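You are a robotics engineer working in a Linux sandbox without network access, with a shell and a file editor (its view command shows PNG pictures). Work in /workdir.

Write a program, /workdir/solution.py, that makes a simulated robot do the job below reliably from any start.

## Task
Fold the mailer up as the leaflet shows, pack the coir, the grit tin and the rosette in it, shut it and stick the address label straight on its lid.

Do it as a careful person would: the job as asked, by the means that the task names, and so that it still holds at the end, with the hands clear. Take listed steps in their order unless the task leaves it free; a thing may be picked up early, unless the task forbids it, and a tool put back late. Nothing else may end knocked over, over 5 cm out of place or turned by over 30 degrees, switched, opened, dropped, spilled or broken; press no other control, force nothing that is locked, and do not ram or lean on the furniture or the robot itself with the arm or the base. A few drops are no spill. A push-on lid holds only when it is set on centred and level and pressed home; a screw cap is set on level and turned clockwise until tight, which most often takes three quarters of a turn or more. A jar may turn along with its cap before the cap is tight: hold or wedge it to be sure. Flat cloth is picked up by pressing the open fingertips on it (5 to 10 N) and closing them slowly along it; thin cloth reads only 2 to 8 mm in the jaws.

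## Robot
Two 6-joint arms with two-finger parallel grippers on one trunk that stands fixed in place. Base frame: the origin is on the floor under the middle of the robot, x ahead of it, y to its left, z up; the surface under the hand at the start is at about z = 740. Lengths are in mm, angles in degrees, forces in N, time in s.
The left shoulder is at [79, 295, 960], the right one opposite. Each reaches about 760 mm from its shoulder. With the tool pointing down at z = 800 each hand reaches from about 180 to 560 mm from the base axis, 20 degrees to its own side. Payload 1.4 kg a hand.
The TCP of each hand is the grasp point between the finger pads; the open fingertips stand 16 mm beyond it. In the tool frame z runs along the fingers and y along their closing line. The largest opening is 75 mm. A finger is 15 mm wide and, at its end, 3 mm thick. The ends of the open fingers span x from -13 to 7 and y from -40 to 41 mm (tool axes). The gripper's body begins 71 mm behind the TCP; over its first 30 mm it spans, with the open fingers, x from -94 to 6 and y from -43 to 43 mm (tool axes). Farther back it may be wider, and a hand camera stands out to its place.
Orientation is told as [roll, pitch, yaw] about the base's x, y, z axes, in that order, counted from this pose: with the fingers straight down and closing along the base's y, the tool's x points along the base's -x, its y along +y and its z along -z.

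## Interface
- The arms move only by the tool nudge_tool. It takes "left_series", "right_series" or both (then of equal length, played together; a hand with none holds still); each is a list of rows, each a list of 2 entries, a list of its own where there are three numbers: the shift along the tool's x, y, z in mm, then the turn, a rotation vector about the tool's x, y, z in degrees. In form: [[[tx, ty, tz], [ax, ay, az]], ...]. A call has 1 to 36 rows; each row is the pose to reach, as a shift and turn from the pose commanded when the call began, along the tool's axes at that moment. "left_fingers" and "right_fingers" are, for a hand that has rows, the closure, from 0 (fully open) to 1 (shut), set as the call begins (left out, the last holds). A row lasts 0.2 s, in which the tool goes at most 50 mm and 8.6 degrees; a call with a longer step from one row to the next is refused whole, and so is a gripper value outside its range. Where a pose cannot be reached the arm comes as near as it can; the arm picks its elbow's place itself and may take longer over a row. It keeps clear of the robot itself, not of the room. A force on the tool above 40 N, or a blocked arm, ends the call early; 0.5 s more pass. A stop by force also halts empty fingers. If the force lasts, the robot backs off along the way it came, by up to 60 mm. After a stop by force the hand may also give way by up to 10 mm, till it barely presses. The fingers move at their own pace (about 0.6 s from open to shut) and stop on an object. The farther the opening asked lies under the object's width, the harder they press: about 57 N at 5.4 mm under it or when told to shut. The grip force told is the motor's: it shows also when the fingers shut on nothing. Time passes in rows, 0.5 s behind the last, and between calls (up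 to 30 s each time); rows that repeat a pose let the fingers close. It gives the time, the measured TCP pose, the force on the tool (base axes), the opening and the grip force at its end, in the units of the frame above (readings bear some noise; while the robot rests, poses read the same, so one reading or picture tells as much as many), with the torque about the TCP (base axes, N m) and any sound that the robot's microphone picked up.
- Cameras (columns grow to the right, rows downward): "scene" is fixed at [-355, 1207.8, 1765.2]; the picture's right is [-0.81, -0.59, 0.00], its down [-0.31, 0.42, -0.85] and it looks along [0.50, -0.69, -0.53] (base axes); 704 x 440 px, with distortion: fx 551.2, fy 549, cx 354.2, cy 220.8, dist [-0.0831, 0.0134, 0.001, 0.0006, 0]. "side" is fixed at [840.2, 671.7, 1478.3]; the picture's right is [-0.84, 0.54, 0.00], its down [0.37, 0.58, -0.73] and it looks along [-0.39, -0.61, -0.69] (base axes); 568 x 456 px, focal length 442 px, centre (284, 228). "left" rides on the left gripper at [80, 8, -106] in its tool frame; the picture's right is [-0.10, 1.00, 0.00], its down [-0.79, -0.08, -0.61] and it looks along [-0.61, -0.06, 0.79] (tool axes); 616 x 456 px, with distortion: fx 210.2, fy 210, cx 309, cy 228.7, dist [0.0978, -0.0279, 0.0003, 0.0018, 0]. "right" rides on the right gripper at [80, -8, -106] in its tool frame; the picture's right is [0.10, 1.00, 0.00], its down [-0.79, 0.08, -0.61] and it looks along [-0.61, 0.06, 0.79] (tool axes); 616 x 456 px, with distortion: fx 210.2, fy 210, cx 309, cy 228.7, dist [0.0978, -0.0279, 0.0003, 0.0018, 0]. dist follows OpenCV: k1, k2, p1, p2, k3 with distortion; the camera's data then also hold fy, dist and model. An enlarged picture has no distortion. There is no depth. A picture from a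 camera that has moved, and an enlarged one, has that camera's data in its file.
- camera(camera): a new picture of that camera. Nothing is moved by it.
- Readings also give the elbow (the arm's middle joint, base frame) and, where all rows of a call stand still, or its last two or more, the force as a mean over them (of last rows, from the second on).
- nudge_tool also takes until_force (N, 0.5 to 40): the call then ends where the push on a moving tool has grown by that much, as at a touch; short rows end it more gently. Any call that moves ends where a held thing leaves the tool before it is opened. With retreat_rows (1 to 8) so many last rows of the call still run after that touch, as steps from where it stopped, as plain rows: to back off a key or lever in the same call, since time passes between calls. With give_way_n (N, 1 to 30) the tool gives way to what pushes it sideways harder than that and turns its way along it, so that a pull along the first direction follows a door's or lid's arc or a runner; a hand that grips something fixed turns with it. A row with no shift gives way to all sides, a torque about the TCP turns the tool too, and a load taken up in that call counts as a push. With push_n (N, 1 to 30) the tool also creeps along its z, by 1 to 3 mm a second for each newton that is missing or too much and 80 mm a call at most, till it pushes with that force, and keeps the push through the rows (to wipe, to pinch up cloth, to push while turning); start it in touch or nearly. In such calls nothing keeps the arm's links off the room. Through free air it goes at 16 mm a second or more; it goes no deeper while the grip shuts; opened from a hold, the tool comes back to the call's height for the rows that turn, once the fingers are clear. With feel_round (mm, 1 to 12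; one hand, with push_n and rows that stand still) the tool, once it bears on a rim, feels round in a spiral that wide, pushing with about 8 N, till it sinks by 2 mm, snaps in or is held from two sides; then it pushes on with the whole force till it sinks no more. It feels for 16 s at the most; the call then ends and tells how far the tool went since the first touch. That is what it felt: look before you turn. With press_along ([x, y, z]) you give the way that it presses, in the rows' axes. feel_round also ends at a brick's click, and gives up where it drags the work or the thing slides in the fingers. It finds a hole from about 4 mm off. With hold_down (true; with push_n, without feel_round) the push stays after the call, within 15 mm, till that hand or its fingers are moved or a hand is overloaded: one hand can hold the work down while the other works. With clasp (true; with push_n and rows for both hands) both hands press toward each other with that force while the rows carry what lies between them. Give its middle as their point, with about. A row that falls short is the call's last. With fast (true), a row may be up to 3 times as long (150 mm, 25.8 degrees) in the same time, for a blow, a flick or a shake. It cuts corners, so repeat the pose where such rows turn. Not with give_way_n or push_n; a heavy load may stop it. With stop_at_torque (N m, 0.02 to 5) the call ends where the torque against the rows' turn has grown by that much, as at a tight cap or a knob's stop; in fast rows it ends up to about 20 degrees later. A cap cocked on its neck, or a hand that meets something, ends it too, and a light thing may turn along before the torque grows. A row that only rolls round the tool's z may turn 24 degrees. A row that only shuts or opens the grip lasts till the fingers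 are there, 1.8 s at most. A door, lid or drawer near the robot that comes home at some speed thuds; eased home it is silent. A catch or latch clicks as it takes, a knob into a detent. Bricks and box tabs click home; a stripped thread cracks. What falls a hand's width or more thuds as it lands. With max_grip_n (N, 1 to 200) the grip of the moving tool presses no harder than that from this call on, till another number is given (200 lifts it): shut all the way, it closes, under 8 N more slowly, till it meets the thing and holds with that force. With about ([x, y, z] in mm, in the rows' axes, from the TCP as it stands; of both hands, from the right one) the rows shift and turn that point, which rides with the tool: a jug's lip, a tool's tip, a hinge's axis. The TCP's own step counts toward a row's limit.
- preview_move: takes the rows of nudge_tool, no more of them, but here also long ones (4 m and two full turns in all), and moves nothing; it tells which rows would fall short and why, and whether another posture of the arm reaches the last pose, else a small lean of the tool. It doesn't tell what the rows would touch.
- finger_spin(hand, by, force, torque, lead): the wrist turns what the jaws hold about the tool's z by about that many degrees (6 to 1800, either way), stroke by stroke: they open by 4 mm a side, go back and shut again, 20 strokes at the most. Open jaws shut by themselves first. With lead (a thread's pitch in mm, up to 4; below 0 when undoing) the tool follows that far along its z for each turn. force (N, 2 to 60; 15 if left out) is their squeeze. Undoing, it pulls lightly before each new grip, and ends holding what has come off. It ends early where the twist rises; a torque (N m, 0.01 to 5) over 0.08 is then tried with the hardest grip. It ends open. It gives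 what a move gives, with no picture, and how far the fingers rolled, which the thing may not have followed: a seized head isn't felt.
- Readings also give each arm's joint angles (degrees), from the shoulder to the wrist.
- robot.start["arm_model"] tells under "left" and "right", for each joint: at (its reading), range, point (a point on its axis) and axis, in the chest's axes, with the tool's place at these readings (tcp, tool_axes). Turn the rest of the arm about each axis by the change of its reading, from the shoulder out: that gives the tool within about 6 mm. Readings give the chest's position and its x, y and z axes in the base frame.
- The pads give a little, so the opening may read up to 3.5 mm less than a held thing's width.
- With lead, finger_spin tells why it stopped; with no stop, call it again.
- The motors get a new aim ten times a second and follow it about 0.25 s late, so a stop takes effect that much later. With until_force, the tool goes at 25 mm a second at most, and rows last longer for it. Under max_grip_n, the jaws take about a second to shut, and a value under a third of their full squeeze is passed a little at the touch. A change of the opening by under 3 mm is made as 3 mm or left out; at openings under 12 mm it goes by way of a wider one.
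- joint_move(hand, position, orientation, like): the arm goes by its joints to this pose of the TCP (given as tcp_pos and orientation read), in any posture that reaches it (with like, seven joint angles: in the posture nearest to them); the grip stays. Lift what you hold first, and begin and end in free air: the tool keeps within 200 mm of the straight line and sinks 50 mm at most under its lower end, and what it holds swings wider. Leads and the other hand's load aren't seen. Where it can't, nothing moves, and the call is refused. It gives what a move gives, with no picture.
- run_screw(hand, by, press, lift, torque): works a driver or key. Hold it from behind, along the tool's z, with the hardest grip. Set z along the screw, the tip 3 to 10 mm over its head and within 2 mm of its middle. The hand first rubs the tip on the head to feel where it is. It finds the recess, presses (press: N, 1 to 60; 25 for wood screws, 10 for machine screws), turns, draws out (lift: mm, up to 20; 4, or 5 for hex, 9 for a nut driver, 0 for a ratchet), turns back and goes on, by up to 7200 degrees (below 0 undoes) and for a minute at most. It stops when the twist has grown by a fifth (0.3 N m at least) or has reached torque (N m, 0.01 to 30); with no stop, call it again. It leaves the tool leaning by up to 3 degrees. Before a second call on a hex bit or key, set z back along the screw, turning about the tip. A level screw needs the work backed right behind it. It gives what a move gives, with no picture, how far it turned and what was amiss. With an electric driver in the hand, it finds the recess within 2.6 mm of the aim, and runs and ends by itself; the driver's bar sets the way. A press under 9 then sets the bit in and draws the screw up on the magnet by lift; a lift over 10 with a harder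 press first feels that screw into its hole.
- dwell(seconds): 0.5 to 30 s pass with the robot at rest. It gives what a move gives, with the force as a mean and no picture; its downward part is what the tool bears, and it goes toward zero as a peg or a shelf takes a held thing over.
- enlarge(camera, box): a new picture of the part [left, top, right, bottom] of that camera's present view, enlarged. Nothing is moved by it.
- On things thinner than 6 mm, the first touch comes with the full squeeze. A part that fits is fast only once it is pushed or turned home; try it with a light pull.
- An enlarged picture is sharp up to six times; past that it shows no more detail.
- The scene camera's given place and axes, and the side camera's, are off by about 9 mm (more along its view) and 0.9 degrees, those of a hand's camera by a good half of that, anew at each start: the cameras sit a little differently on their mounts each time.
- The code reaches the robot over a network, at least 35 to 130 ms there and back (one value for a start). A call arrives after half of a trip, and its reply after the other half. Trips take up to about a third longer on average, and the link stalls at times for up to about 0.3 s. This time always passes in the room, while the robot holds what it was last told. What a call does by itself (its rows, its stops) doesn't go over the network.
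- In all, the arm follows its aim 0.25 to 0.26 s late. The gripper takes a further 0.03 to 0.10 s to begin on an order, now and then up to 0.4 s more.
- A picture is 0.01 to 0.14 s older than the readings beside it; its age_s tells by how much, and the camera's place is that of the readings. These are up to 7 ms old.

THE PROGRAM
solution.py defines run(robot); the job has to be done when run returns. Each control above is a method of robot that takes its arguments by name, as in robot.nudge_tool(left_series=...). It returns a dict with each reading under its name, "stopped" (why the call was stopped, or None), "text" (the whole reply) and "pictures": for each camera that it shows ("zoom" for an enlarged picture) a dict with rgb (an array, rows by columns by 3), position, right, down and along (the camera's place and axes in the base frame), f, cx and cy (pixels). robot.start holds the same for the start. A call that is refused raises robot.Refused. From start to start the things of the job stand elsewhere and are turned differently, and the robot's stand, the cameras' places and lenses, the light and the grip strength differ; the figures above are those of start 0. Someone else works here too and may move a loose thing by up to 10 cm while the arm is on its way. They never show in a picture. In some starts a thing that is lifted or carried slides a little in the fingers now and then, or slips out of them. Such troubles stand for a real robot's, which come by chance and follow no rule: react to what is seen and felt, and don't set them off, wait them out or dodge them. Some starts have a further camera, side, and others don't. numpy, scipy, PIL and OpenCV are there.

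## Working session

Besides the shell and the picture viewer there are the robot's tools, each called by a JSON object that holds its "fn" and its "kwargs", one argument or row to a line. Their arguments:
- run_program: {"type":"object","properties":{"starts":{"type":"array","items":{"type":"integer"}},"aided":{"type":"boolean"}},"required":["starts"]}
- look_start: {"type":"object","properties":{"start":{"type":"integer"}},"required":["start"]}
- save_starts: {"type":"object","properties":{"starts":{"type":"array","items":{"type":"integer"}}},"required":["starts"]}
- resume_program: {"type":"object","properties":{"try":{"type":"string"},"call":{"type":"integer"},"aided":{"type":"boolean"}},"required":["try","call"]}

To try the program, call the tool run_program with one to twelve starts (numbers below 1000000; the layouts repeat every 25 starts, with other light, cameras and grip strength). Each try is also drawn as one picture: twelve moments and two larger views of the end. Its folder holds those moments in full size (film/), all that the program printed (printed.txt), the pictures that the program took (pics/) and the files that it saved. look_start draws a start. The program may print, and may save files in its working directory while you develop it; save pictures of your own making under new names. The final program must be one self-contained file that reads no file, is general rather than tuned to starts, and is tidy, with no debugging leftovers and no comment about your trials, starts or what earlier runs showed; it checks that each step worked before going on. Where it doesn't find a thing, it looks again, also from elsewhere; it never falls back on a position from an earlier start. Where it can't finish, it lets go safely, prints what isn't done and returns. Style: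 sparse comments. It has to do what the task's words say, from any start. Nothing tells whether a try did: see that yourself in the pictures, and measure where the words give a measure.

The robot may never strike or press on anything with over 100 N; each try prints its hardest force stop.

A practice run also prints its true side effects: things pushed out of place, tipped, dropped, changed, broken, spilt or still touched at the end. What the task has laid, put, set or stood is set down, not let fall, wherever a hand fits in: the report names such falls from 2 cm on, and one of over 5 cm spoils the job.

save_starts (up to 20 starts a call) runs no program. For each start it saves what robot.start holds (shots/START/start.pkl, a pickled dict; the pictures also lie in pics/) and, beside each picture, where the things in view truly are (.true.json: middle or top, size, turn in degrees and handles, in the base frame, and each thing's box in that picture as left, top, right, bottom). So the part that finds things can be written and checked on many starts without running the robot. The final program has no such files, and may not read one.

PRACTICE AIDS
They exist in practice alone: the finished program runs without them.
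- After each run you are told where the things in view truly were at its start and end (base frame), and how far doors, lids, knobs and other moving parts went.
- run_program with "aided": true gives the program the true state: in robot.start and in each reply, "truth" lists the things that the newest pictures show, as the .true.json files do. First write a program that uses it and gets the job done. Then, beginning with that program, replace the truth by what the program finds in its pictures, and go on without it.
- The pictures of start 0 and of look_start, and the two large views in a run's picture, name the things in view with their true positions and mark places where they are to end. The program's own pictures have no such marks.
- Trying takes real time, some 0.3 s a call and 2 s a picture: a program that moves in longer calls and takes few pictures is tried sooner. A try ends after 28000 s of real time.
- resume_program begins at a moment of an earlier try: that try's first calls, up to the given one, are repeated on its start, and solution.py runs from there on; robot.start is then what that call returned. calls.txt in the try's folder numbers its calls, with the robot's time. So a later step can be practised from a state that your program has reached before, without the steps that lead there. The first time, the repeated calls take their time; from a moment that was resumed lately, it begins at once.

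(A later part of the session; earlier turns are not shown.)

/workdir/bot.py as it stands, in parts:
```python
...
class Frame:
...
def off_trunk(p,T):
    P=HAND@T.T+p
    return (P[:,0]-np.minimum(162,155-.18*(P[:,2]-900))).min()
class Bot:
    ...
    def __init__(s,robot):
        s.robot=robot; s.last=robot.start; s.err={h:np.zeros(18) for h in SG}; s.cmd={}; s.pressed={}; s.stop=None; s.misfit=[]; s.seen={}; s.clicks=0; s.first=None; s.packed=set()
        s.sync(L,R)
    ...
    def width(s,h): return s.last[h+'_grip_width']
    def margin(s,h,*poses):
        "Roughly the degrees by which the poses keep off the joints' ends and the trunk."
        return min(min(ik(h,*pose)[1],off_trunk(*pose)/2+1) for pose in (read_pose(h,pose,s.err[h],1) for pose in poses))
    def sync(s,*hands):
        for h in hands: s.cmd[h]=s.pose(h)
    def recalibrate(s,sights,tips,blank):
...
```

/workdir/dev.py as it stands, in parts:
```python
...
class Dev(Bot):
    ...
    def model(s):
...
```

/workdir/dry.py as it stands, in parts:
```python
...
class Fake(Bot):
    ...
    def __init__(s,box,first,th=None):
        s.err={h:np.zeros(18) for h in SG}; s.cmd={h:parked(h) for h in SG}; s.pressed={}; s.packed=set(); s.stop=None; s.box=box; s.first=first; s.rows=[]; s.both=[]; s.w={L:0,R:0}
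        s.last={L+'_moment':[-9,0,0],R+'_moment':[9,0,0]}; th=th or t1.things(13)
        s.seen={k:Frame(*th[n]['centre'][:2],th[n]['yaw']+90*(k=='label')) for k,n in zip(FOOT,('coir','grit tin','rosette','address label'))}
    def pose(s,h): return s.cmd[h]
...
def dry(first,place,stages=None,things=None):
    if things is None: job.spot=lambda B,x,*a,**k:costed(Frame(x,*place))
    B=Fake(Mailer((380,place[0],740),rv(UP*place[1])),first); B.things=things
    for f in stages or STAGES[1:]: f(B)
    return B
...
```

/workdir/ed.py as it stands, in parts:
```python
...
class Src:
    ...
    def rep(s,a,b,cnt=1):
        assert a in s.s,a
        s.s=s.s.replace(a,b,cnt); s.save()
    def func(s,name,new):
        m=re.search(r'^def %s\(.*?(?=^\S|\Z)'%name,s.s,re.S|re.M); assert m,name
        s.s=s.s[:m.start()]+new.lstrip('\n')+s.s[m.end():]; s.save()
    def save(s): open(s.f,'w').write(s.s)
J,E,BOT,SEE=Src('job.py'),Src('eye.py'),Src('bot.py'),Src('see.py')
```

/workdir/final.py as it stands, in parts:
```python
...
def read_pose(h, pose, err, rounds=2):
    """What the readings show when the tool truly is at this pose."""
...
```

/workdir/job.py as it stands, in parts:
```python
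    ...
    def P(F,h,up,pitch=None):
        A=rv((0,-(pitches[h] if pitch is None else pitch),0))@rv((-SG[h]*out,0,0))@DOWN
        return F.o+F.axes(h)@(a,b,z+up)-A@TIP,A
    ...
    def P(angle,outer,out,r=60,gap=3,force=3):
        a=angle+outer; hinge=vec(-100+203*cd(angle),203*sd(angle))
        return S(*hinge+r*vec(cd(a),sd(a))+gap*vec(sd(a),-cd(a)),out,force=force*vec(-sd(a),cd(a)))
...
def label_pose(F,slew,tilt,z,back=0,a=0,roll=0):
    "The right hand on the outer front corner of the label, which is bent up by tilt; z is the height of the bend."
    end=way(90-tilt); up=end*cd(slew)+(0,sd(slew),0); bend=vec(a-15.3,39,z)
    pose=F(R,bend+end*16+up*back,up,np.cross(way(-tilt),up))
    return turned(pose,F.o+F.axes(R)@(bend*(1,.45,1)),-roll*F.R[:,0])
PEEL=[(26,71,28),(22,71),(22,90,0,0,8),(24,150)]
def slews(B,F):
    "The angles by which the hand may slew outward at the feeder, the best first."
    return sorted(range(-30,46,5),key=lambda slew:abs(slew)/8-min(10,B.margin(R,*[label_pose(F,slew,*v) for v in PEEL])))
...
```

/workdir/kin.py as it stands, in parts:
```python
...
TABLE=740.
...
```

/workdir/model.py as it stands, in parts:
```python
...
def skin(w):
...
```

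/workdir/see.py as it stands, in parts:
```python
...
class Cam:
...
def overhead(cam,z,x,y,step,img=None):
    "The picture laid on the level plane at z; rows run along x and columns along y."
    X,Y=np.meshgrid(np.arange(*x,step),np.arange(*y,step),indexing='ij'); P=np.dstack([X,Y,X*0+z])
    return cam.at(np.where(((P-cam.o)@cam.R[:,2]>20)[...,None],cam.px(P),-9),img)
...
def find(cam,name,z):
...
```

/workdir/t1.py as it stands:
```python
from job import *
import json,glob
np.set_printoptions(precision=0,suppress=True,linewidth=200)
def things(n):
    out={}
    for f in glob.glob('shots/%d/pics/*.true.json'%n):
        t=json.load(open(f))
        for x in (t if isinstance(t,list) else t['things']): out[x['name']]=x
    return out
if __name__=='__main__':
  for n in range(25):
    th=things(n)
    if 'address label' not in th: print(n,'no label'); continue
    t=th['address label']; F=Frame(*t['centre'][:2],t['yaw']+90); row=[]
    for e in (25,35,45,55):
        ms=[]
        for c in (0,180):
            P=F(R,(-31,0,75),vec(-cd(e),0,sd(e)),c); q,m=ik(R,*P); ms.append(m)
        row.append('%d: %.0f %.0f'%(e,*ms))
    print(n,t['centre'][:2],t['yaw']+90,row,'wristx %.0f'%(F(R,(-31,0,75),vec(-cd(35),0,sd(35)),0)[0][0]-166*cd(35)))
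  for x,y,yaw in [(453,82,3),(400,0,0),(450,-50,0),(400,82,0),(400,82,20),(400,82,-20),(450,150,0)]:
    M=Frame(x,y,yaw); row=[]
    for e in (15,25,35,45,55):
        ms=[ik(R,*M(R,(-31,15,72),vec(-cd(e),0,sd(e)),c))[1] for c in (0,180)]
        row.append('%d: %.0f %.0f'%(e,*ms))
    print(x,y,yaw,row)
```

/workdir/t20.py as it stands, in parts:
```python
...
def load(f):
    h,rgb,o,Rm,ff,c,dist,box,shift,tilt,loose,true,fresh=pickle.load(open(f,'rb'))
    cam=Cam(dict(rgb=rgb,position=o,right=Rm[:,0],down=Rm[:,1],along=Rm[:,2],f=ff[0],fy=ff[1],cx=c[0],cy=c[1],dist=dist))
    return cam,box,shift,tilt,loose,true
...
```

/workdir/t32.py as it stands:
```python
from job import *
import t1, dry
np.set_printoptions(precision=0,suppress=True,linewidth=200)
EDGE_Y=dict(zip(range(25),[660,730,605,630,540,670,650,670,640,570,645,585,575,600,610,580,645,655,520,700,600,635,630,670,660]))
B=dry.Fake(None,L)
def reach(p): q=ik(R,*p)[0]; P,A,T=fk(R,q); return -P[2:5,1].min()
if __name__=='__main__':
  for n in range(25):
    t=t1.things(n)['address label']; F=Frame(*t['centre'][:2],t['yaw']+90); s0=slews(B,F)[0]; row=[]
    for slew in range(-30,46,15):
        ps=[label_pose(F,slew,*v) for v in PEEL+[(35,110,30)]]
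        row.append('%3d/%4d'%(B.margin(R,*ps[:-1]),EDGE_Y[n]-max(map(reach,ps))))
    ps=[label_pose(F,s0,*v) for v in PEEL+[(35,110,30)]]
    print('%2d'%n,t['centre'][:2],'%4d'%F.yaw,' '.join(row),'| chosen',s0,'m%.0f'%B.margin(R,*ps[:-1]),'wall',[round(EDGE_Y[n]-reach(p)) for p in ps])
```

```bash
cd /workdir && sed -n 150,248p see.py; python3 - <<'E'
import pickle
from PIL import Image
W=Image.new('RGB',(616*2,456))
for i,n in enumerate((563,604)):
    name,rgb,*_=pickle.load(open('runs/179_start62/looks/%dl.pkl'%n,'rb')); W.paste(Image.fromarray(rgb),(616*i,0))
W.save('v/a.png')
E
```

```text
    starts=[0*e[0]]+[g*e[k] for k in (6,7,9,10,11) for g in (-1.3,1.3) if norm(B[:,k])>2]
    z=max((refine(z,(6,3.5,2,1.2)) for z in starts),key=worth)
    for _ in range(2):
        for k,spread in enumerate(hinges,12):
            if spread>4:
                best=max((z+e[k]*(v-z[k]) for v in np.arange(-2.6,2.7,max(3/spread,.09))),key=worth)
                if abs(best[k]-z[k])*spread>2: z=max(z,refine(best,(2,1.2)),key=worth)
        z=max(z,refine(z,(4,2.5,1.5,1)),key=worth)
    now,score,count=fit(cam,box,B,(1,.8),z)
    if not count: return box,0,None
    doubt=np.sqrt(np.diag(B[:,6:]@np.linalg.inv(now.info+e)[6:,6:]@B[:,6:].T))
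    found=moved(box,B[:,6:]@now.z[6:])
    found.good=now.good  #D
    return found,score/(count+20),doubt
def draw(cam,box,scale=1):
    im=cv2.resize(cam.rgb,None,fx=scale,fy=scale,interpolation=cv2.INTER_CUBIC); X,T=box.edges(cam.o); ok=~box.hidden(cam.o,X)&((X-cam.o)@cam.R[:,2]>30)
    good=dict(zip(*box.good)) if hasattr(box,'good') else {}
    for j in np.flatnonzero(ok):
        a,b=(cam.px(X[j]+np.outer([-.25,.25],T[j]))+.5)*scale-.5
        cv2.line(im,tuple((a*16).astype(int)),tuple((b*16).astype(int)),(0,255,0) if good.get(j,0)>.3 else (255,0,255),1,cv2.LINE_AA,4)
    return im
def fingertips(cam,guess):
    "where the dark fingers end in a hand's picture, near the guessed pixels"
    out=[]; k=4
    for u in np.round(guess).astype(int):
        crop=cam.rgb[u[1]-30:u[1]+45,u[0]-40:u[0]+40].astype(np.float32)
        red=cv2.resize(cv2.GaussianBlur(crop[...,0],(0,0),.6),None,fx=k,fy=k,interpolation=cv2.INTER_CUBIC)
        level=(np.percentile(red[-60:],8)+np.median(red[:160]))/2
        for _ in range(2):
            dark=cv2.morphologyEx((red<level).astype(np.uint8),cv2.MORPH_OPEN,np.ones((7,7)))
            n,label=cv2.connectedComponents(dark); low=label[-1][label[-1]>0]
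            if not len(low): return None
            ys,xs=np.nonzero(label==np.bincount(low).argmax()); y=ys.min(); x=xs[ys<y+3*k].mean()
            if not (4*k<=y<54*k and 8*k<x<72*k): return None
            level=(np.percentile(red[y+5*k:y+20*k,int(x)-3*k:int(x)+3*k],15)+np.median(red[y-4*k:y+4*k,int(x)-8*k:int(x)+8*k]))/2
        out.append(u+(-40,-30)+(vec(x,y-.5)+.5)/k-.5)
    return np.array(out)
def overhead(cam,z,x,y,step,img=None):
    "The picture laid on the level plane at z; rows run along x and columns along y."
    X,Y=np.meshgrid(np.arange(*x,step),np.arange(*y,step),indexing='ij'); P=np.dstack([X,Y,X*0+z])
    return cam.at(np.where(((P-cam.o)@cam.R[:,2]>20)[...,None],cam.px(P),-9),img)
def blank_guesses(cam,count=3):
    "Places at which the outline of the flat blank parts greyer card from warmer wood."
    V=cv2.resize(overhead(cam,TABLE+3,(0,900),(-500,600),2.),None,fx=.5,fy=.5,interpolation=cv2.INTER_AREA)
    G=np.dstack(np.gradient(cv2.GaussianBlur(V[...,1],(0,0),1.2))); G*=(cv2.dilate(V[...,2],np.ones((3,3)))<.1)[...,None]/(norm(G,2)[...,None]+.03)
    G=cv2.GaussianBlur(G.astype(np.float32),(0,0),1); found=[]; cut=(KIND==CUT)&(PANEL>0)
    for yaw in range(-48,49,3):
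        Q=rv((0,0,yaw))[:2,:2]; K=np.zeros((171,171,2),np.float32); i=np.round(MID[cut,:2]@Q.T/4).astype(int)+85
        np.add.at(K,(i[:,0],i[:,1]),OUT[cut,:2]@Q.T)
        S=sum(cv2.filter2D(G[...,c],-1,K[...,c],borderType=cv2.BORDER_CONSTANT) for c in (0,1))[50:145,70:190]
        r,c=np.unravel_index(S.argmax(),S.shape); found.append((S.max(),201+4*r,-219+4*c,yaw))
    best=[]
    for f in sorted(found)[::-1]:
        if all(norm(vec(*f[1:])-b[1:])>12 for b in best): best.append(f)
    return [Mailer((x,y,TABLE),rv((0,0,yaw))) for _,x,y,yaw in best[:count]]
def ring(r,z): return [(r*cd(a),r*sd(a),z) for a in range(0,360,15)]
def slab(a,b,*heights): return [(u*a/2,v*b/2,z) for u in (-1,1) for v in (-1,1) for z in heights]
SHAPES={'coir':vec(*slab(64,44,1,22)),'grit tin':vec(*ring(25,22)),'rosette':vec(*ring(25,21),*ring(13,31),*ring(14,8)),'label':vec(*slab(92,100,0))}
FAN=vec(*ring(1,0))[:,:2]
def blobs(cam,name):
    "Outlines of the patches that have a thing's colour, judged against the wood's."
    I=np.log(cv2.GaussianBlur(cam.rgb,(0,0),.7)+12.); r,g,b=(I-np.median(I[cam.warm>=min(.5,cam.warm.max())],0)).transpose(2,0,1); green=g-.6*r-.4*b
    masks=[green>.14] if name=='coir' else [green<-.11] if name=='rosette' else [(b-r>.34)&(b>v)&(green<.2) for v in (-.4,-.1,.2,.5)]
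    for mask in masks:
        mask=cv2.morphologyEx(mask.astype(np.uint8),cv2.MORPH_OPEN,np.ones((2,2)),anchor=(0,0))
        mask=cv2.morphologyEx(np.roll(mask,(1,1),(0,1)),cv2.MORPH_CLOSE,np.ones((3,3)))
        yield from (c[:,0] for c in cv2.findContours(mask,cv2.RETR_EXTERNAL,cv2.CHAIN_APPROX_NONE)[0] if len(c)>20)
def find(cam,name,z):
    "Places (x, y, yaw) at which a thing that stands at height z fits the picture, each with its misfit in mm."
    shape=SHAPES[name]; found=[]
    def outline(v): return cam.px(shape@rv((0,0,v[2])).T+(*v[:2],z))
    for blob in blobs(cam,name):
        X=cam.on(blob.mean(0),z+shape[:,2].mean()); scale=norm(X-cam.o)/cam.f[0]; reach=(blob@FAN.T).max(0)
        if not (120<X[0]<780 and abs(X[1])<760 and (X-cam.o)@cam.R[:,2]>0): continue
        if not .5<cv2.contourArea(cv2.convexHull(blob))/cv2.contourArea(cv2.convexHull(outline((*X[:2],0)).astype(np.float32)))<1.7: continue
        def misfit(v): return np.r_[((outline(v)@FAN.T).max(0)+v[3]-reach)*scale,v[3]*2]
        turns={'coir':(0,45,90,135),'label':(-25,25)}.get(name,(0,))
        best=min((least_squares(misfit,(*X[:2],yaw,0),loss='soft_l1',x_scale=(1,1,1,.5),max_nfev=25) for yaw in turns),key=lambda f:f.cost)
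        found.append((np.sqrt(np.mean(best.fun**2)),best.x[:3]))
    return sorted(found,key=lambda f:f[0])
def hanging(dx,dy,turn,kink,sag,curl):
    "The corners of a label's free parts in the axes of the corner that is held."
    o,Q=vec(dx,dy-11,0),rv(UP*turn)@rv((0,kink,0)); corners=[]; end=30.7*vec(cd(curl),-sd(curl))
    for column,bend in enumerate((0,sag,curl)):
        Q=Q@rv((-bend,0,0)); line=[end+(30.7,0),(30.7,0),(0,0)]+[end*(-1,1)]*(column>0)
        corners+=[o+Q@(x,y,z) for x,z in line for y in (0,33.3)]; o=o+Q@(0,33.3,0)
    return np.array(corners)
def slip(cam,bend,Q):
    "Shift and turn of a label that hangs from a corner at bend with the axes Q, or None."
    mean,spread=vec(0,0,0,13,9,2),vec(5,5,6,6,5,2)
    def outline(z): return cam.px(hanging(*mean+spread*z[:6])@Q.T+bend+UP*z[6]*2)
    first=outline(np.zeros(7)); free=FAN@unit(cam.px(bend-15*Q[:,0])-first.mean(0))<.55; found=[]
    for blob in blobs(cam,'label'):
        if cv2.contourArea(blob)>1500 and norm(blob.mean(0)-first.mean(0))<70:
            reach=(blob@FAN.T).max(0)
            found.append(least_squares(lambda z:np.r_[((outline(z)@FAN.T).max(0)-reach)[free],z],np.zeros(7),loss='soft_l1'))
    best=min(found,key=lambda f:f.cost,default=None)
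    print('slip costs',[f.cost for f in found])  #D
    return spread[:3]*best.x[:3] if best and best.cost<14 else None
```

View /workdir/v/a.png

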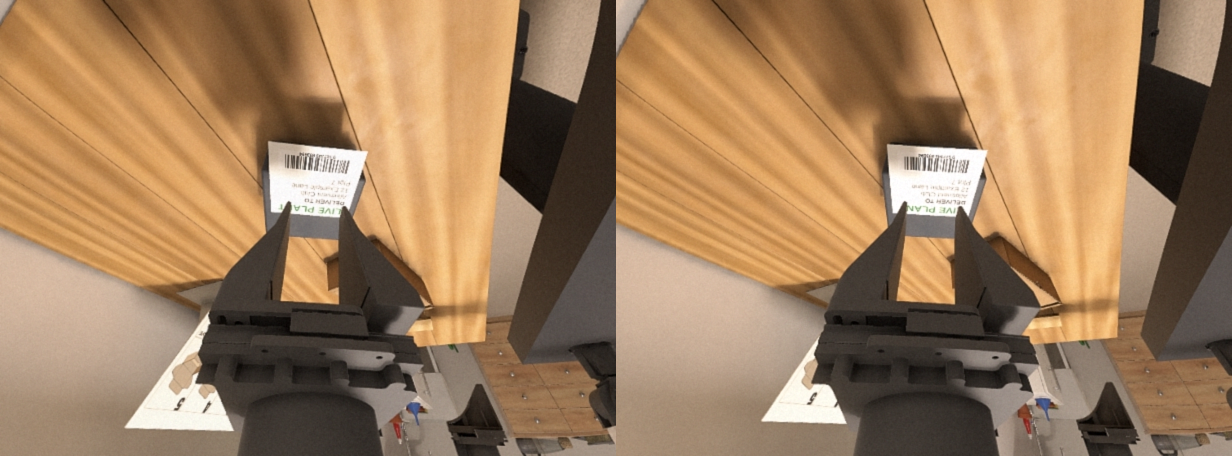

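```bash
cd /workdir && sed -n 1,40p see.py | cut -c1-220; cat > t33.py <<'E'
from job import *
import pickle,glob,sys
np.set_printoptions(precision=1,suppress=True,linewidth=200)
def load(f):
    name,rgb,o,Rm,f_,c,dist,true=pickle.load(open(f,'rb'))
    cam=Cam({'rgb':rgb,'position':o,'right':Rm[:,0],'down':Rm[:,1],'along':Rm[:,2],'f':f_[0],'fy':f_[1],'cx':c[0],'cy':c[1],'dist':dist}); return cam,true
if __name__=='__main__':
  for f in sorted(glob.glob('runs/179_start62/looks/*l.pkl')):
    cam,true=load(f); print(f[-9:],[(round(m,1),v) for m,v in find(cam,'label',815)])
E
python3 t33.py
```

```text
from kin import *
class Cam:
    def __init__(s,p):
        s.rgb=p['rgb']; s.o=vec(*p['position'])
        s.R=Rotation.from_matrix(np.stack([p['right'],p['down'],p['along']],1)).as_matrix()
        s.f=vec(p['f'],p.get('fy',p['f'])); s.c=vec(p['cx'],p['cy']); s.dist=vec(*p.get('dist',[0]*5))
        I=np.log(s.rgb.astype(np.float32)+12); s.tone=I.mean(2); s.warm=I[...,0]-I[...,2]
        grey=(cv2.blur(s.warm,(3,3))<.2)&(s.tone<4.8)
        s.arm=cv2.dilate(cv2.morphologyEx(grey.astype(np.uint8),cv2.MORPH_OPEN,np.ones((7,7))),np.ones((9,9)))
        s.img=np.dstack([s.tone,1.6*cv2.GaussianBlur(s.warm,(0,0),.7),s.arm.astype(np.float32)])
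    def px(s,X):
        d=(X-s.o)@s.R; z=np.maximum(d[...,2],1); x,y=np.clip(d[...,0]/z,-1.9,1.9),np.clip(d[...,1]/z,-1.9,1.9)
        k1,k2,p1,p2,k3=s.dist; r=np.minimum(x*x+y*y,3.2); g=1+k1*r+k2*r*r+k3*r**3
        return np.stack([x*g+2*p1*x*y+p2*(r+2*x*x),y*g+p1*(r+2*y*y)+2*p2*x*y],-1)*s.f+s.c
    def ray(s,uv):
        K=np.array([[s.f[0],0,s.c[0]],[0,s.f[1],s.c[1]],[0,0,1]])
        n=cv2.undistortPointsIter(np.array(uv,float).reshape(-1,1,2),K,s.dist,None,None,(3,40,1e-8))[:,0]
        return (np.c_[n,np.ones(len(n))]@s.R.T).reshape(*np.shape(uv)[:-1],3)
    def on(s,uv,z): r=s.ray(uv); return s.o+r*(z-s.o[2])/r[...,2:]
    def at(s,uv,img=None):
        m=uv.reshape(len(uv),-1,2).astype(np.float32); img=s.img if img is None else img
        v=cv2.remap(img,m[...,0],m[...,1],cv2.INTER_LINEAR,borderValue=(0,0,1) if img is s.img else 0)
        return v.reshape(*uv.shape[:-1],*img.shape[2:])
def mirrored(P): return P+[(a,-b) for a,b in P[::-1]]
# name: parent, a point of the hinge, its axis, the flat outline
PARTS={'base':(None,(0,0),(0,1,0),mirrored([(-64,103),(64,103)])),
 'front':('base',(-64,0),(0,1,0),mirrored([(-133.5,100),(-64,100)])),
 'back':('base',(64,0),(0,-1,0),mirrored([(64,100),(133,100)])),
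 'lid':('back',(133,0),(0,-1,0),mirrored([(133,93),(258,93)])),
 'tuck':('lid',(258,0),(0,-1,0),mirrored([(258,87),(298,87),(309,84),(317,76),(320,65)]))}
for g,k in ((1,'left'),(-1,'right')):
    for n,(parent,b,P) in {
        'front ear':('front',100,[(-67,100),(-67,157),(-71,161),(-116,161),(-128.5,136),(-131,100)]),
        'back ear':('back',100,[(67,100),(67,157),(71,161),(116,161),(128.5,136),(131,100)]),
        'wing':('lid',93,[(135,93),(136,100),(144,117),(161,137),(188,154),(230,154),(251,93)]),
        'outer':('base',103,[(-66,103),(-66,173),(66,173),(66,103)]),
        'top':(k+' outer',172,[(-63,172),(-63,179),(63,179),(63,172)]),
        'inner':(k+' top',179,[(-62,179),(-58.5,246),(58.5,246),(62,179)])}.items():
        PARTS[k+' '+n]=(parent,(0,g*b),(g,0,0),[(a,g*v) for a,v in P])
NAMES=list(PARTS)
/030l.pkl [(np.float64(0.3), array([ 452.7, -300. ,   24.3])), (np.float64(0.6), array([ 452.7, -299.8,   24.3])), (np.float64(4.2), array([ 464.9, -293. ,  -65.2])), (np.float64(5.2), array([ 463.1, -293.9,   28.1]))]
/561l.pkl [(np.float64(0.6), array([ 418.7, -329.7,   57.1])), (np.float64(5.4), array([ 690.3, -147.9,    0.3])), (np.float64(5.9), array([ 686.4, -139.4,  -53.5])), (np.float64(6.5), array([ 425. , -316.5,  -30.5])), (np.float64(6.6), array([ 424.9, -316.5,  -30.3])), (np.float64(7.8), array([ 415.1, -323.5,  -31.4]))]
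/563l.pkl [(np.float64(3.1), array([ 419.3, -328.2,   56.2])), (np.float64(4.4), array([ 426.7, -319.8,  -34.3])), (np.float64(4.8), array([ 427.5, -319.3,  -33.5])), (np.float64(5.2), array([ 417.9, -326.6,   59. ])), (np.float64(11.9), array([402.8, 126.3, -15.4])), (np.float64(12.2), array([401.3, 128.3, -16.2])), (np.float64(13.9), array([399.8, 125.4, -16.4])), (np.float64(37.1), array([ 232.4, -115.1,    8.6])), (np.float64(48.5), array([235.2, -97.5,   7.9])), (np.float64(48.6), array([ 236.6, -100.1,    7.8]))]
/566l.pkl [(np.float64(0.4), array([ 419.4, -330.6,   56.4])), (np.float64(0.4), array([ 419.4, -330.8,   56.3])), (np.float64(5.7), array([ 423.7, -314.1,  -31.4])), (np.float64(5.8), array([ 424.3, -314.5,  -30.5]))]
/568l.pkl [(np.float64(3.6), array([ 419. , -326.4,   56.4])), (np.float64(3.9), array([ 425.2, -318.7,  -33.3])), (np.float64(4.0), array([ 417.1, -325.1,   59.6])), (np.float64(4.1), array([ 425.8, -318.4,  -33.4])), (np.float64(11.5), array([409.9, 126.7, -18.7])), (np.float64(12.1), array([408.9, 129. , -19. ])), (np.float64(13.5), array([406.3, 131.4, -14.6])), (np.float64(39.1), array([ 229.6, -120.7,    8.6])), (np.float64(50.0), array([231.6, -97.1,   7.9])), (np.float64(50.2), array([231.4, -97.1,   7.9]))]
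/571l.pkl [(np.float64(0.5), array([ 419.4, -331.3,   56.3])), (np.float64(0.5), array([ 419.2, -330.6,   56.5])), (np.float64(5.7), array([ 424. , -314.8,  -30.7])), (np.float64(5.7), array([ 423.5, -314. ,  -31.4]))]
/573l.pkl [(np.float64(3.6), array([ 419.4, -326.7,   56.6])), (np.float64(3.9), array([ 425.1, -319.5,  -33.7])), (np.float64(4.0), array([ 417.8, -325.4,   59.5])), (np.float64(4.0), array([ 426. , -318.9,  -33.6])), (np.float64(11.9), array([413.2, 128.9, -17.2])), (np.float64(12.0), array([412.1, 131.6, -19.9])), (np.float64(13.7), array([409.9, 132.6, -15.1])), (np.float64(38.4), array([ 231.9, -125.6,    8.3])), (np.float64(50.1), array([231.6, -96.7,   7.8])), (np.float64(50.4), array([232.4, -97.8,   7.7]))]
/576l.pkl [(np.float64(0.5), array([ 420. , -330.2,   56.7])), (np.float64(0.5), array([ 420. , -330. ,   56.8])), (np.float64(5.7), array([ 425.2, -313.8,  -30.6])), (np.float64(5.8), array([ 424.3, -313.5,  -31.1]))]
/578l.pkl [(np.float64(3.6), array([ 419.6, -326.4,   56.2])), (np.float64(4.1), array([ 425.8, -318.8,  -33.7])), (np.float64(4.4), array([ 427. , -318.1,  -33.6])), (np.float64(4.7), array([ 417.4, -323.2,  -32.1])), (np.float64(12.0), array([408.8, 134.1, -18.1])), (np.float64(12.0), array([409.2, 132.5, -16.5])), (np.float64(14.0), array([406.1, 133.9, -16.2])), (np.float64(37.3), array([ 229.1, -122.2,    8.8])), (np.float64(50.1), array([233.3, -98.4,   7.9])), (np.float64(50.1), array([233.2, -97.4,   7.9]))]
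/581l.pkl [(np.float64(0.4), array([ 420. , -330.9,   56.3])), (np.float64(0.5), array([ 420.3, -330.7,   56.7])), (np.float64(5.8), array([ 425. , -314.4,  -30.7])), (np.float64(5.8), array([ 424.4, -314. ,  -31.4]))]
/594l.pkl [(np.float64(3.4), array([ 421.3, -324.2,  -32.6])), (np.float64(3.9), array([ 425.6, -319.3,  -34. ])), (np.float64(4.2), array([ 426.5, -318.6,  -33.6])), (np.float64(4.2), array([ 418.2, -325.9,   58.4])), (np.float64(11.4), array([415. , 138.9, -18.3])), (np.float64(11.9), array([414.6, 143.2, -18.3])), (np.float64(13.4), array([413.1, 144.1, -16.3])), (np.float64(36.5), array([ 229.9, -126.5,    8.4])), (np.float64(48.8), array([ 232.4, -101.1,    7.6])), (np.float64(48.9), array([ 231.5, -100.4,    7.7]))]
/597l.pkl [(np.float64(0.5), array([ 419.9, -331. ,   56.4])), (np.float64(0.5), array([ 419.4, -331.4,   56.6])), (np.float64(5.9), array([ 424.5, -314.9,  -30.1])), (np.float64(5.9), array([ 424.4, -314.5,  -29.3]))]
/599l.pkl [(np.float64(3.2), array([ 419.1, -326.9,   56.4])), (np.float64(3.8), array([ 417.7, -326. ,   57.9])), (np.float64(3.9), array([ 425. , -319.4,  -33.7])), (np.float64(3.9), array([ 425.1, -319.9,  -33.8])), (np.float64(11.6), array([423.3, 135.5, -19.5])), (np.float64(11.8), array([421.1, 136.2, -20.4])), (np.float64(13.2), array([420.7, 139.3, -17. ])), (np.float64(38.9), array([ 229.8, -125.6,    8.5])), (np.float64(50.1), array([ 232.1, -100.8,    7.8])), (np.float64(50.3), array([231.1, -99.7,   7.9]))]
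/602l.pkl [(np.float64(0.4), array([ 419.9, -331. ,   56.2])), (np.float64(0.5), array([ 419.8, -330.4,   56.8])), (np.float64(5.8), array([ 424.6, -314.4,  -29.6])), (np.float64(5.8), array([ 423.7, -313.8,  -31.2]))]
/604l.pkl [(np.float64(2.1), array([ 418.7, -327.1,   57.1])), (np.float64(3.9), array([ 424. , -320.1,  -33.3])), (np.float64(4.0), array([ 424.7, -319.8,  -33.3])), (np.float64(4.1), array([ 417.3, -325.9,   58.3])), (np.float64(11.9), array([425.8, 136.2, -19.9])), (np.float64(12.0), array([423.7, 137. , -20.4])), (np.float64(13.9), array([422.2, 138. , -17.9])), (np.float64(37.9), array([ 228.3, -129.4,    8.9])), (np.float64(50.3), array([ 230.6, -101.4,    8.1])), (np.float64(50.5), array([ 231.4, -102.2,    8.1]))]
```

```bash
cd /workdir && cat >> see.py <<'E'
def table_end(cam):
    "The y at which the wood ends on the right, where a wall may stand."
    V=overhead(cam,TABLE,(230,600),(-850,-400),5.); known=V[...,2]<.1; warm=V[...,1]
    wood=(known&(warm>.7*np.median(warm[:,-20:][known[:,-20:]]))).sum(0)-.5*known.sum(0)
    return -850+5*np.cumsum(wood).argmin()
E
cat > t34.py <<'E'
from t33 import *
from t32 import EDGE_Y
import collections,re
res=collections.defaultdict(list)
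for d in sorted(glob.glob('runs/17[3-9]_*')):
    n=int(d.split('start')[1])
    for f in sorted(glob.glob(d+'/looks/*l.pkl'))[:2]:
        try: cam,true=load(f)
        except Exception as e: continue
        if cam.o[1]<-150: res[n%25].append(int(-table_end(cam)))
for k in sorted(res): print(k,EDGE_Y[k],res[k])
E
python3 t34.py
```

```text
0 660 [580, 575, 575, 575]
1 730 [680, 675]
2 605 [630, 625, 630, 635]
3 630 [585, 585, 585]
4 540 [530, 530, 525, 525, 525]
5 670 [850, 690, 850, 690, 850, 690]
6 650 [690, 690, 695]
7 670 [540, 540]
8 640 [645, 645, 640, 645]
9 570 [535, 540, 535]
10 645 [625, 625]
11 585 [580, 585]
12 575 [585, 585, 585]
16 645 [635, 635]
20 600 [645, 645, 645, 645]
22 630 [605, 605]
24 660 [850, 850]
```

```bash
cd /workdir && cat > t35.py <<'E'
from t33 import *
from PIL import Image
ims=[]
for d in ('179_start55','179_start74','179_start57','179_start50','179_start52','179_start62'):
    cam,true=load(sorted(glob.glob('runs/'+d+'/looks/*l.pkl'))[0]); im=overhead(cam,TABLE,(130,700),(-900,-300),2.5,cam.rgb); V=overhead(cam,TABLE,(130,700),(-900,-300),2.5)
    w=np.clip(V[...,1]*100,0,255).astype(np.uint8); w=np.dstack([w,w,w]); w[V[...,2]>.1]=(255,0,0); im[:,int((table_end(cam)+900)/2.5)]=(0,0,255); ims.append(np.concatenate([im,w]))
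    print(d,cam.o,np.median(V[40:180,:,1],0)[::12].round(2))
Image.fromarray(np.concatenate(ims,1)).save('v/a.png')
E
python3 t35.py
```

```text
179_start55 [ 285.8 -398.8 1011.3] [0.  0.  0.  0.  0.  0.  0.  0.3 1.2 1.2 1.1 0.1 0.1 0.  0.1 0.1 0.1 0.1 1.1 1.1]
179_start74 [ 276.6 -394.3 1019.7] [0.  0.  0.  0.  0.  0.  0.3 1.2 1.2 1.2 1.2 1.2 1.2 0.3 0.3 0.1 0.1 0.  0.7 1. ]
179_start57 [ 264.2 -395.4 1024.6] [0.  0.  0.  0.  0.  0.  0.3 0.3 0.3 0.3 0.3 0.2 0.4 1.  1.  1.  0.9 0.9 0.1 0. ]
179_start50 [ 271.9 -393.4 1022.2] [0.  0.  0.  0.  0.  0.  0.2 0.2 0.2 0.2 0.2 1.  1.  1.  1.  1.  1.  0.9 0.9 0.9]
179_start52 [ 275.7 -398.2 1016.1] [0.  0.  0.  0.  0.  0.  0.3 0.4 0.4 0.5 1.3 1.2 1.2 1.2 1.2 1.2 1.1 0.1 0.1 0.1]
179_start62 [ 267.9 -398.5 1023.8] [0.  0.  0.  0.  0.  0.1 0.4 0.5 0.6 0.5 0.3 1.2 1.2 1.2 1.2 1.1 1.1 1.1 1.  0.1]
```

View /workdir/v/a.png

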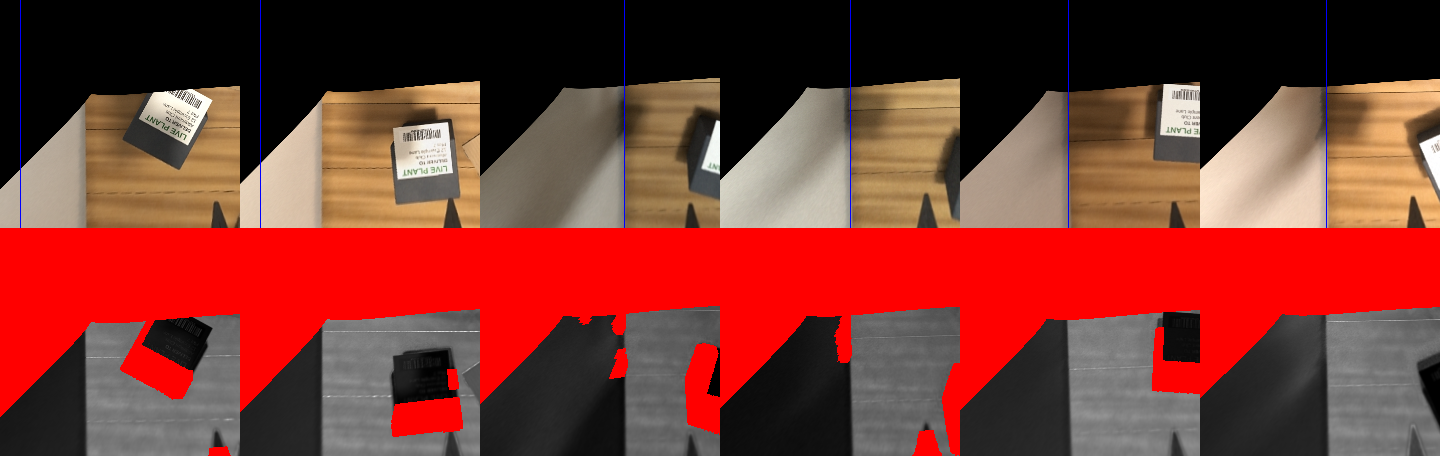

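```bash
cd /workdir && cp job.py keep/job_180a.py && python3 - <<'E'
from ed import *
SEE.func('table_end','''def table_end(cam):
    "The y at which the wood ends on the right, where a wall may stand."
    V=overhead(cam,TABLE,(230,700),(-850,-400),5.); known=V[...,2]<.1; warm=V[...,1]
    wood=(known&(warm>.7*np.percentile(warm[known],90))).sum(0)-.4*known.sum(0)
    return -850+5*np.cumsum(wood).argmin()
''')
BOT.rep("    return (P[:,0]-np.minimum(162,155-.18*(P[:,2]-900))).min()","    return np.maximum(P[:,0]-np.minimum(162,155-.18*(P[:,2]-900)),abs(P[:,1])-420).min()")
BOT.func('margin','''    def margin(s,h,*poses):
        "Roughly the degrees by which the poses keep off the joints' ends, the trunk and the wall."
        return min(min(ik(h,*pose)[1],off_trunk(*pose)/2+1,s.off_wall(h,pose)/2) for pose in (read_pose(h,pose,s.err[h],1) for pose in poses))
    def off_wall(s,h,pose): return fk(h,ik(h,*pose)[0])[0][:,1].min()-s.wall-42 if h==R and pose[0][1]<-150 else 99
''') if False else None
E
sed -n 1,30p ed.py; python3 t34.py
```

```text
import re
class Src:
    def __init__(s,f): s.f=f; s.s=open(f).read()
    def rep(s,a,b,cnt=1):
        assert a in s.s,a
        s.s=s.s.replace(a,b,cnt); s.save()
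    def func(s,name,new):
        m=re.search(r'^def %s\(.*?(?=^\S|\Z)'%name,s.s,re.S|re.M); assert m,name
        s.s=s.s[:m.start()]+new.lstrip('\n')+s.s[m.end():]; s.save()
    def save(s): open(s.f,'w').write(s.s)
J,E,BOT,SEE=Src('job.py'),Src('eye.py'),Src('bot.py'),Src('see.py')
0 660 [575, 575, 575, 575]
1 730 [675, 675]
2 605 [625, 625, 630, 635]
3 630 [585, 585, 585]
4 540 [525, 525, 525, 525, 525]
5 670 [690, 690, 685, 685, 690, 690]
6 650 [690, 690, 695]
7 670 [540, 540]
8 640 [640, 640, 640, 640]
9 570 [535, 540, 535]
10 645 [625, 625]
11 585 [580, 580]
12 575 [585, 585, 585]
16 645 [635, 635]
20 600 [645, 645, 645, 640]
22 630 [605, 605]
24 660 [695, 700]
```

```bash
cd /workdir && python3 - <<'E'
from ed import *
BOT.rep('''        "Roughly the degrees by which the poses keep off the joints' ends and the trunk."
        return min(min(ik(h,*pose)[1],off_trunk(*pose)/2+1) for pose in (read_pose(h,pose,s.err[h],1) for pose in poses))
''','''        "Roughly the degrees by which the poses keep off the joints' ends, the trunk and the wall."
        read=[read_pose(h,pose,s.err[h],1) for pose in poses]
        return min(min(ik(h,*pose)[1],off_trunk(*pose)/2+1,s.off_wall(h,pose)/2) for pose in read)
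    def off_wall(s,h,pose):
        return fk(h,ik(h,*pose)[0])[0][:,1].min()-s.wall-40 if h==R and pose[0][1]<-150 else 99
''')
BOT.rep("s.first=None; s.packed=set()","s.first=None; s.packed=set(); s.wall=-900")
E
sed -i 's/s.packed=set(); s.stop=None/s.packed=set(); s.wall=-900; s.stop=None/' dry.py
cat > t32.py <<'E'
from job import *
import t1, dry
np.set_printoptions(precision=0,suppress=True,linewidth=200)
EDGE_Y=dict(zip(range(25),[575,675,627,585,525,688,690,540,640,537,625,580,585,600,610,580,635,655,520,700,645,635,605,670,697]))
B=dry.Fake(None,L)
if __name__=='__main__':
  for n in range(25):
    t=t1.things(n)['address label']; F=Frame(*t['centre'][:2],t['yaw']+90); row=[]
    for slew in range(-30,46,10):
        ps=[label_pose(F,slew,*v) for v in PEEL]; B.wall=-2000; m=B.margin(R,*ps); mi=min(ik(R,*p)[1] for p in ps); B.wall=-EDGE_Y[n]
        row.append('%3d(%3d)/%3d'%(m,mi,min(B.off_wall(R,p) for p in ps+[label_pose(F,slew,35,110,30)])))
    print('%2d'%n,t['centre'][:2],'%4d'%F.yaw,' '.join(row),'| chosen',slews(B,F)[:3])
E
python3 t32.py
```

```text
 0 [496.0, -267.0]  -18 -19(-19)/235   0(  0)/235   8(  9)/235   0(  0)/235  -4( -3)/210  -4( -3)/177   0(  0)/142   5(  6)/110 | chosen [-10, 45, -15]
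 1 [383.0, -396.0]   31   2(  3)/148  17( 21)/117  14( 24)/ 84  14( 20)/ 54  19( 20)/ 11   9(  9)/-24 -11(-10)/-49 -30(-29)/-63 | chosen [0, -5, 5]
 2 [353.0, -352.0]   -6 -134(-133)/207 -124(-124)/149 -58(-58)/ 81 -22(-18)/111  -5(  0)/135  -7( 10)/100 -10( 17)/ 65  -8( 15)/ 13 | chosen [10, 15, 20]
 3 [417.0, -331.0]   20 -22(-22)/149  -4( -3)/125  11( 13)/ 93  21( 21)/ 60  24( 24)/ 29  19( 19)/  3  17( 17)/-34   8(  8)/-65 | chosen [0, -5, 5]
 4 [394.0, -254.0]   29 -37(-36)/129 -15(-14)/107   6(  6)/ 82  14( 14)/ 51  21( 24)/ 24  19( 19)/  3  16( 17)/-26  15( 15)/-49 | chosen [0, 5, -5]
 5 [375.0, -444.0]  -29 -21(-20)/196 -35(-34)/195 -35(-35)/193 -25(-24)/175  -9( -8)/176   8(  8)/153   4( 16)/120  -1( 17)/ 87 | chosen [20, 25, 30]
 6 [437.0, -374.0]  -22   3(  3)/262  -8( -8)/260 -16(-16)/258 -17(-16)/255 -10(-10)/231   0(  0)/200  11( 11)/165  23( 23)/133 | chosen [30, 35, 40]
 7 [455.0, -295.0]  -18 -16(-16)/187   2(  2)/185  -7( -6)/183 -15(-14)/175 -16(-15)/147 -11(-10)/114  -3( -2)/ 79   7(  7)/ 47 | chosen [45, 40, -20]
 8 [476.0, -360.0]   -5  -4( -4)/212  -4( -3)/209   0(  0)/197   6(  7)/170  16( 16)/137  28( 28)/102  25( 25)/ 70  17( 17)/ 42 | chosen [5, 10, 15]
 9 [387.0, -243.0]   14 -46(-46)/164 -44(-44)/176 -30(-30)/130 -10(-10)/111   3(  5)/ 87  12( 14)/ 58  15( 19)/ 34  14( 14)/  5 | chosen [20, 25, 15]
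10 [379.0, -363.0]    8 -48(-47)/150 -23(-23)/140  -6(  1)/140   8( 10)/108   7( 20)/ 74   6( 19)/ 43   7( 17)/ -3  15( 18)/-42 | chosen [5, 0, 10]
11 [365.0, -290.0]   11 -105(-105)/201 -79(-79)/121 -30(-30)/105 -12( -2)/116   0(  6)/ 92   0( 17)/ 62   2( 17)/ 28   6( 16)/-11 | chosen [35, 30, 15]
12 [439.0, -302.0]   23 -16(-16)/172  -1( -1)/146  14( 15)/112  23( 23)/ 80  27( 27)/ 51  20( 20)/ 26  16( 16)/ -2  13( 13)/-32 | chosen [0, -5, 5]
13 [503.0, -289.0]   11  -1( -1)/231   3(  3)/207   9(  9)/181  17( 18)/146  28( 28)/113  32( 32)/ 83  23( 23)/ 58  15( 15)/ 37 | chosen [0, -5, 5]
14 [467.0, -310.0]   10 -11(-11)/221  -4( -4)/199   3(  4)/173  14( 15)/139  26( 26)/105  28( 28)/ 75  20( 20)/ 49  14( 14)/ 23 | chosen [0, 5, 10]
15 [375.0, -320.0]  -10 -33(-32)/196 -75(-74)/193 -107(-107)/149 -48(-47)/ 86 -23(-21)/ 85  -9(  1)/ 97   0( 10)/ 66  -1( 16)/ 36 | chosen [30, 25, 35]
16 [423.0, -392.0]   21  -6( -6)/138  11( 11)/112  25( 25)/ 79  26( 27)/ 46  20( 21)/ 16  18( 18)/-20  11( 12)/-59 -14(-14)/-85 | chosen [0, -5, 5]
17 [401.0, -362.0]  -29 -30(-30)/245 -13( -4)/244 -31(-30)/242 -44(-43)/238 -40(-40)/185 -27(-27)/159 -11(-11)/153   5(  5)/136 | chosen [45, 40, 35]
18 [375.0, -330.0]   26 -29(-29)/ 45  -3( -1)/ 43   9( 11)/ 10   9( 22)/-21  10( 20)/-49  14( 19)/-90  16( 16)/-122  -3( -3)/-143 | chosen [-10, -15, -5]
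19 [445.0, -405.0]  -36 -21(-21)/254  -1( -1)/252  -3( -2)/251 -13(-12)/248 -16(-15)/246 -13(-12)/229  -5( -5)/199   3(  3)/166 | chosen [45, -15, 40]
20 [507.0, -331.0]  -28 -22(-22)/266  -3( -3)/264   7(  7)/262   3(  3)/259  -1( -1)/250  -2( -2)/220   0(  0)/186   4(  5)/153 | chosen [-5, -10, 0]
21 [378.0, -398.0]   -3 -47(-47)/163 -29(-28)/140 -10( -8)/144   4(  6)/121   8( 15)/ 87   4( 21)/ 52   3( 17)/ 14  11( 16)/-36 | chosen [5, 10, 15]
22 [390.0, -333.0]  -22 -27(-27)/218 -23(-17)/216 -48(-48)/214 -72(-71)/181 -45(-45)/119 -26(-26)/108  -7( -5)/109   4( 11)/ 89 | chosen [40, 45, 35]
23 [451.0, -321.0]  -10   0(  0)/285 -10( -9)/282 -13(-13)/280 -10(-10)/254  -3( -2)/224   7(  7)/188  20( 20)/155  21( 21)/126 | chosen [25, 30, 35]
24 [450.0, -422.0]    6  -8( -7)/198   4(  4)/186  18( 18)/159  29( 29)/128  29( 29)/ 93  21( 21)/ 62  16( 16)/ 28  14( 14)/-16 | chosen [0, -5, 5]
```

```bash
cd /workdir && for d in runs/179_start{50,54,55,56,59,66,70} runs/17[5-8]_*; do if grep -q "== press" $d/log.txt; then echo "## $d slew $(sed -n '/== peel/,/== stick/p' $d/log.txt | grep -E '^-?[0-9]+$' | tail -1)"; sed -n '/== stick/,/== press/p' $d/log.txt | sed 's/!! hardest.*//' | grep -E "stick:[0-9]+ (go R|hold|jaws)|feel" | tail -n +2 | awk '{printf "%s %s%s %s,%s,%s F%s | ", $3,$4,"",$5,$6,$7,$11; } END {print ""}' | cut -c1-420; grep "^label" $d/log.txt | tail -1; fi; done
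```

```text
## runs/179_start50 slew -10
go R -31,34,80 F5 | feel L 29,-1,74 F11 | feel L 29,-2,74 F15 | feel L 29,-33,74 F10 | feel L 29,-33,75 F14 | hold L 5,-33,75 F7 | hold L 5,-33,75 F10 | hold L 7,-32,74 F15 | jaws R -29,34,80 F-1 | go R -63,26,99 F-6 | go R -62,30,171 F-2 | 
label (array([-1.7,  5.5,  0. ]), np.float64(-0.6889774359165344))
## runs/179_start54 slew 0
go R -28,40,79 F5 | feel L 31,-1,73 F12 | feel L 31,-1,73 F14 | feel L 30,-33,73 F8 | feel L 30,-34,73 F14 | hold L 8,-33,73 F6 | hold L 7,-33,73 F10 | hold L 8,-32,72 F18 | jaws R -26,41,80 F3 | go R -62,39,98 F-6 | go R -59,43,167 F-3 | 
label (array([2.7, 1.5, 0. ]), np.float64(0.3575006348158425))
## runs/179_start55 slew 45
go R -34,41,87 F0 | feel L 26,3,72 F12 | feel L 26,3,73 F14 | feel L 25,-33,73 F10 | feel L 24,-33,73 F15 | hold L 3,-32,76 F7 | hold L 3,-32,76 F11 | hold L 3,-31,75 F16 | jaws R -33,42,90 F6 | go R -58,72,88 F-5 | go R -56,80,144 F-4 | 
label (array([-6.7,  2.6,  0. ]), np.float64(1.6058593013454256))
## runs/179_start56 slew 45
go R -30,40,87 F-2 | feel L 28,3,72 F12 | feel L 28,3,73 F15 | feel L 27,-33,72 F9 | feel L 27,-33,72 F15 | hold L 6,-32,75 F8 | hold L 6,-32,76 F10 | hold L 7,-31,75 F15 | jaws R -28,40,91 F9 | go R -52,71,91 F-7 | go R -53,78,145 F-5 | 
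label (array([-5.,  1.,  0.]), np.float64(4.098124372504294))
## runs/179_start59 slew 15
go R -29,38,78 F5 | feel L 28,3,74 F12 | feel L 28,3,74 F14 | feel L 30,-33,75 F9 | feel L 29,-33,74 F14 | hold L 8,-31,74 F6 | hold L 8,-31,75 F11 | hold L 9,-28,74 F14 | jaws R -26,37,80 F-3 | go R -64,45,92 F-3 | go R -60,49,165 F-3 | 
label (array([-1.1,  0.6,  0. ]), np.float64(-0.49887802076377596))
## runs/179_start66 slew 0
go R -29,45,79 F5 | feel L 28,3,73 F12 | feel L 28,3,74 F15 | feel L 26,-33,74 F10 | feel L 26,-33,73 F14 | hold L 2,-31,74 F6 | hold L 2,-31,74 F10 | hold L 3,-30,72 F15 | jaws R -28,45,81 F3 | go R -64,42,94 F-6 | go R -60,47,166 F-3 | 
label (array([ 1.1, -2.4,  0. ]), np.float64(-0.3920163665683738))
## runs/179_start70 slew -10
go R -32,33,77 F5 | feel L 28,4,74 F13 | feel L 28,4,74 F14 | feel L 27,-31,74 F10 | feel L 27,-31,74 F14 | hold L 3,-30,74 F7 | hold L 3,-31,75 F11 | hold L 5,-30,73 F16 | jaws R -31,34,78 F2 | go R -68,26,93 F-5 | go R -61,30,171 F-3 | 
label (array([-3.5,  6.9,  0. ]), np.float64(0.9061552041512826))
## runs/176_start33 slew 5
go R -27,41,80 F5 | feel L 30,0,75 F12 | feel L 30,0,75 F14 | feel L 29,-30,75 F11 | feel L 29,-30,75 F14 | hold L 5,-30,76 F7 | hold L 5,-30,76 F10 | hold L 5,-29,75 F16 | jaws R -26,42,80 F0 | go R -64,46,93 F-6 | go R -59,51,169 F-2 | 
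label (array([-0.2,  0.8,  0. ]), np.float64(1.1415434702934597))
## runs/176_start35 slew 25
go R -32,43,84 F4 | feel L 32,-3,73 F7 | feel L 31,-3,72 F12 | feel L 28,-35,73 F11 | feel L 28,-36,74 F13 | hold L 7,-36,70 F3 | hold L 10,-38,73 F10 | hold L 10,-37,72 F18 | jaws R -31,43,85 F3 | go R -71,63,83 F-4 | go R -65,69,160 F-4 | 
label (array([-5.1,  0.4,  0. ]), np.float64(-0.6567664474045427))grep: runs/177_start1/log.txt: No such file or directory
grep: runs/178_start2/log.txt: No such file or directory
```

```bash
cd /workdir && cat t21.py t26.py; cat > t36.py <<'E'
from job import *
import model
np.set_printoptions(precision=0,suppress=True,linewidth=200)
M=Frame(400,0,0)
for slew in (-30,-15,0,15,25,35,45):
    row=[]
    for roll in (0,4,8,12,16):
        for w in (0,10):
            pose=label_pose(M,slew,24,72-22*sd(roll),0,0,roll); P,names=model.skin(w); X=P@pose[1].T+pose[0]-M.o; on=(abs(X[:,0])<67)&(abs(X[:,1])<103)
            row.append('%.0f'%(X[on,2].min()-70))
        row.append('|')
    print(slew,*row)
E
python3 t36.py
```

```text
from dry import *
for x in (380,400,415,430,445):
    B=Fake(Mailer((x,10,740),np.eye(3),{'back':90,'front':90,'lid':-3,'tuck':47,'left wing':88,'right wing':88}),L); B.cmd={h:lookout(B.place,h) for h in SG}
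    shut(B,L); print(x,worst(B,9),'|',arms(B,30),'|',hands(B,25))
for x in (400,415,430):
    B=Fake(Mailer((x,10,740),np.eye(3),{'back':90,'front':90,'lid':-15,'tuck':0,'left wing':0,'right wing':0}),L); B.cmd={h:lookout(B.place,h) for h in SG}
    fold_flaps(B); print(x,worst(B,9),'|',arms(B,30))
from dry import *
for x,y,yaw in ((404,10,0),(404,-10,0),(404,-30,0),(404,-30,-6),(404,-10,-8),(404,10,-10),(395,-30,0),(412,-30,0)):
    th=t1.things(13); M=Frame(x,y,yaw); B=Fake(Mailer(M.o,M.R),L,th); B.expect(front=90,back=90,lid=-17); B.cmd[L]=lookout(B.place,L); B.cmd[R]=lookout(B.place,R)
    pack(B); fold_flaps(B); shut_box(B); print(x,y,yaw,worst(B,5),'|',arms(B,14))
-30 5 -0 | 5 -0 | 4 -1 | 4 -1 | 2 -2 |
-15 6 1 | 6 0 | 5 -0 | 5 -1 | 4 -1 |
0 7 1 | 6 1 | 6 0 | 5 -0 | 5 -1 |
15 6 1 | 6 1 | 6 1 | 6 1 | 5 0 |
25 3 -1 | 6 1 | 6 1 | 6 1 | 6 1 |
35 -1 -5 | 3 -1 | 6 0 | 6 1 | 6 1 |
45 -5 -10 | -1 -5 | 3 -1 | 6 0 | 6 1 |
```

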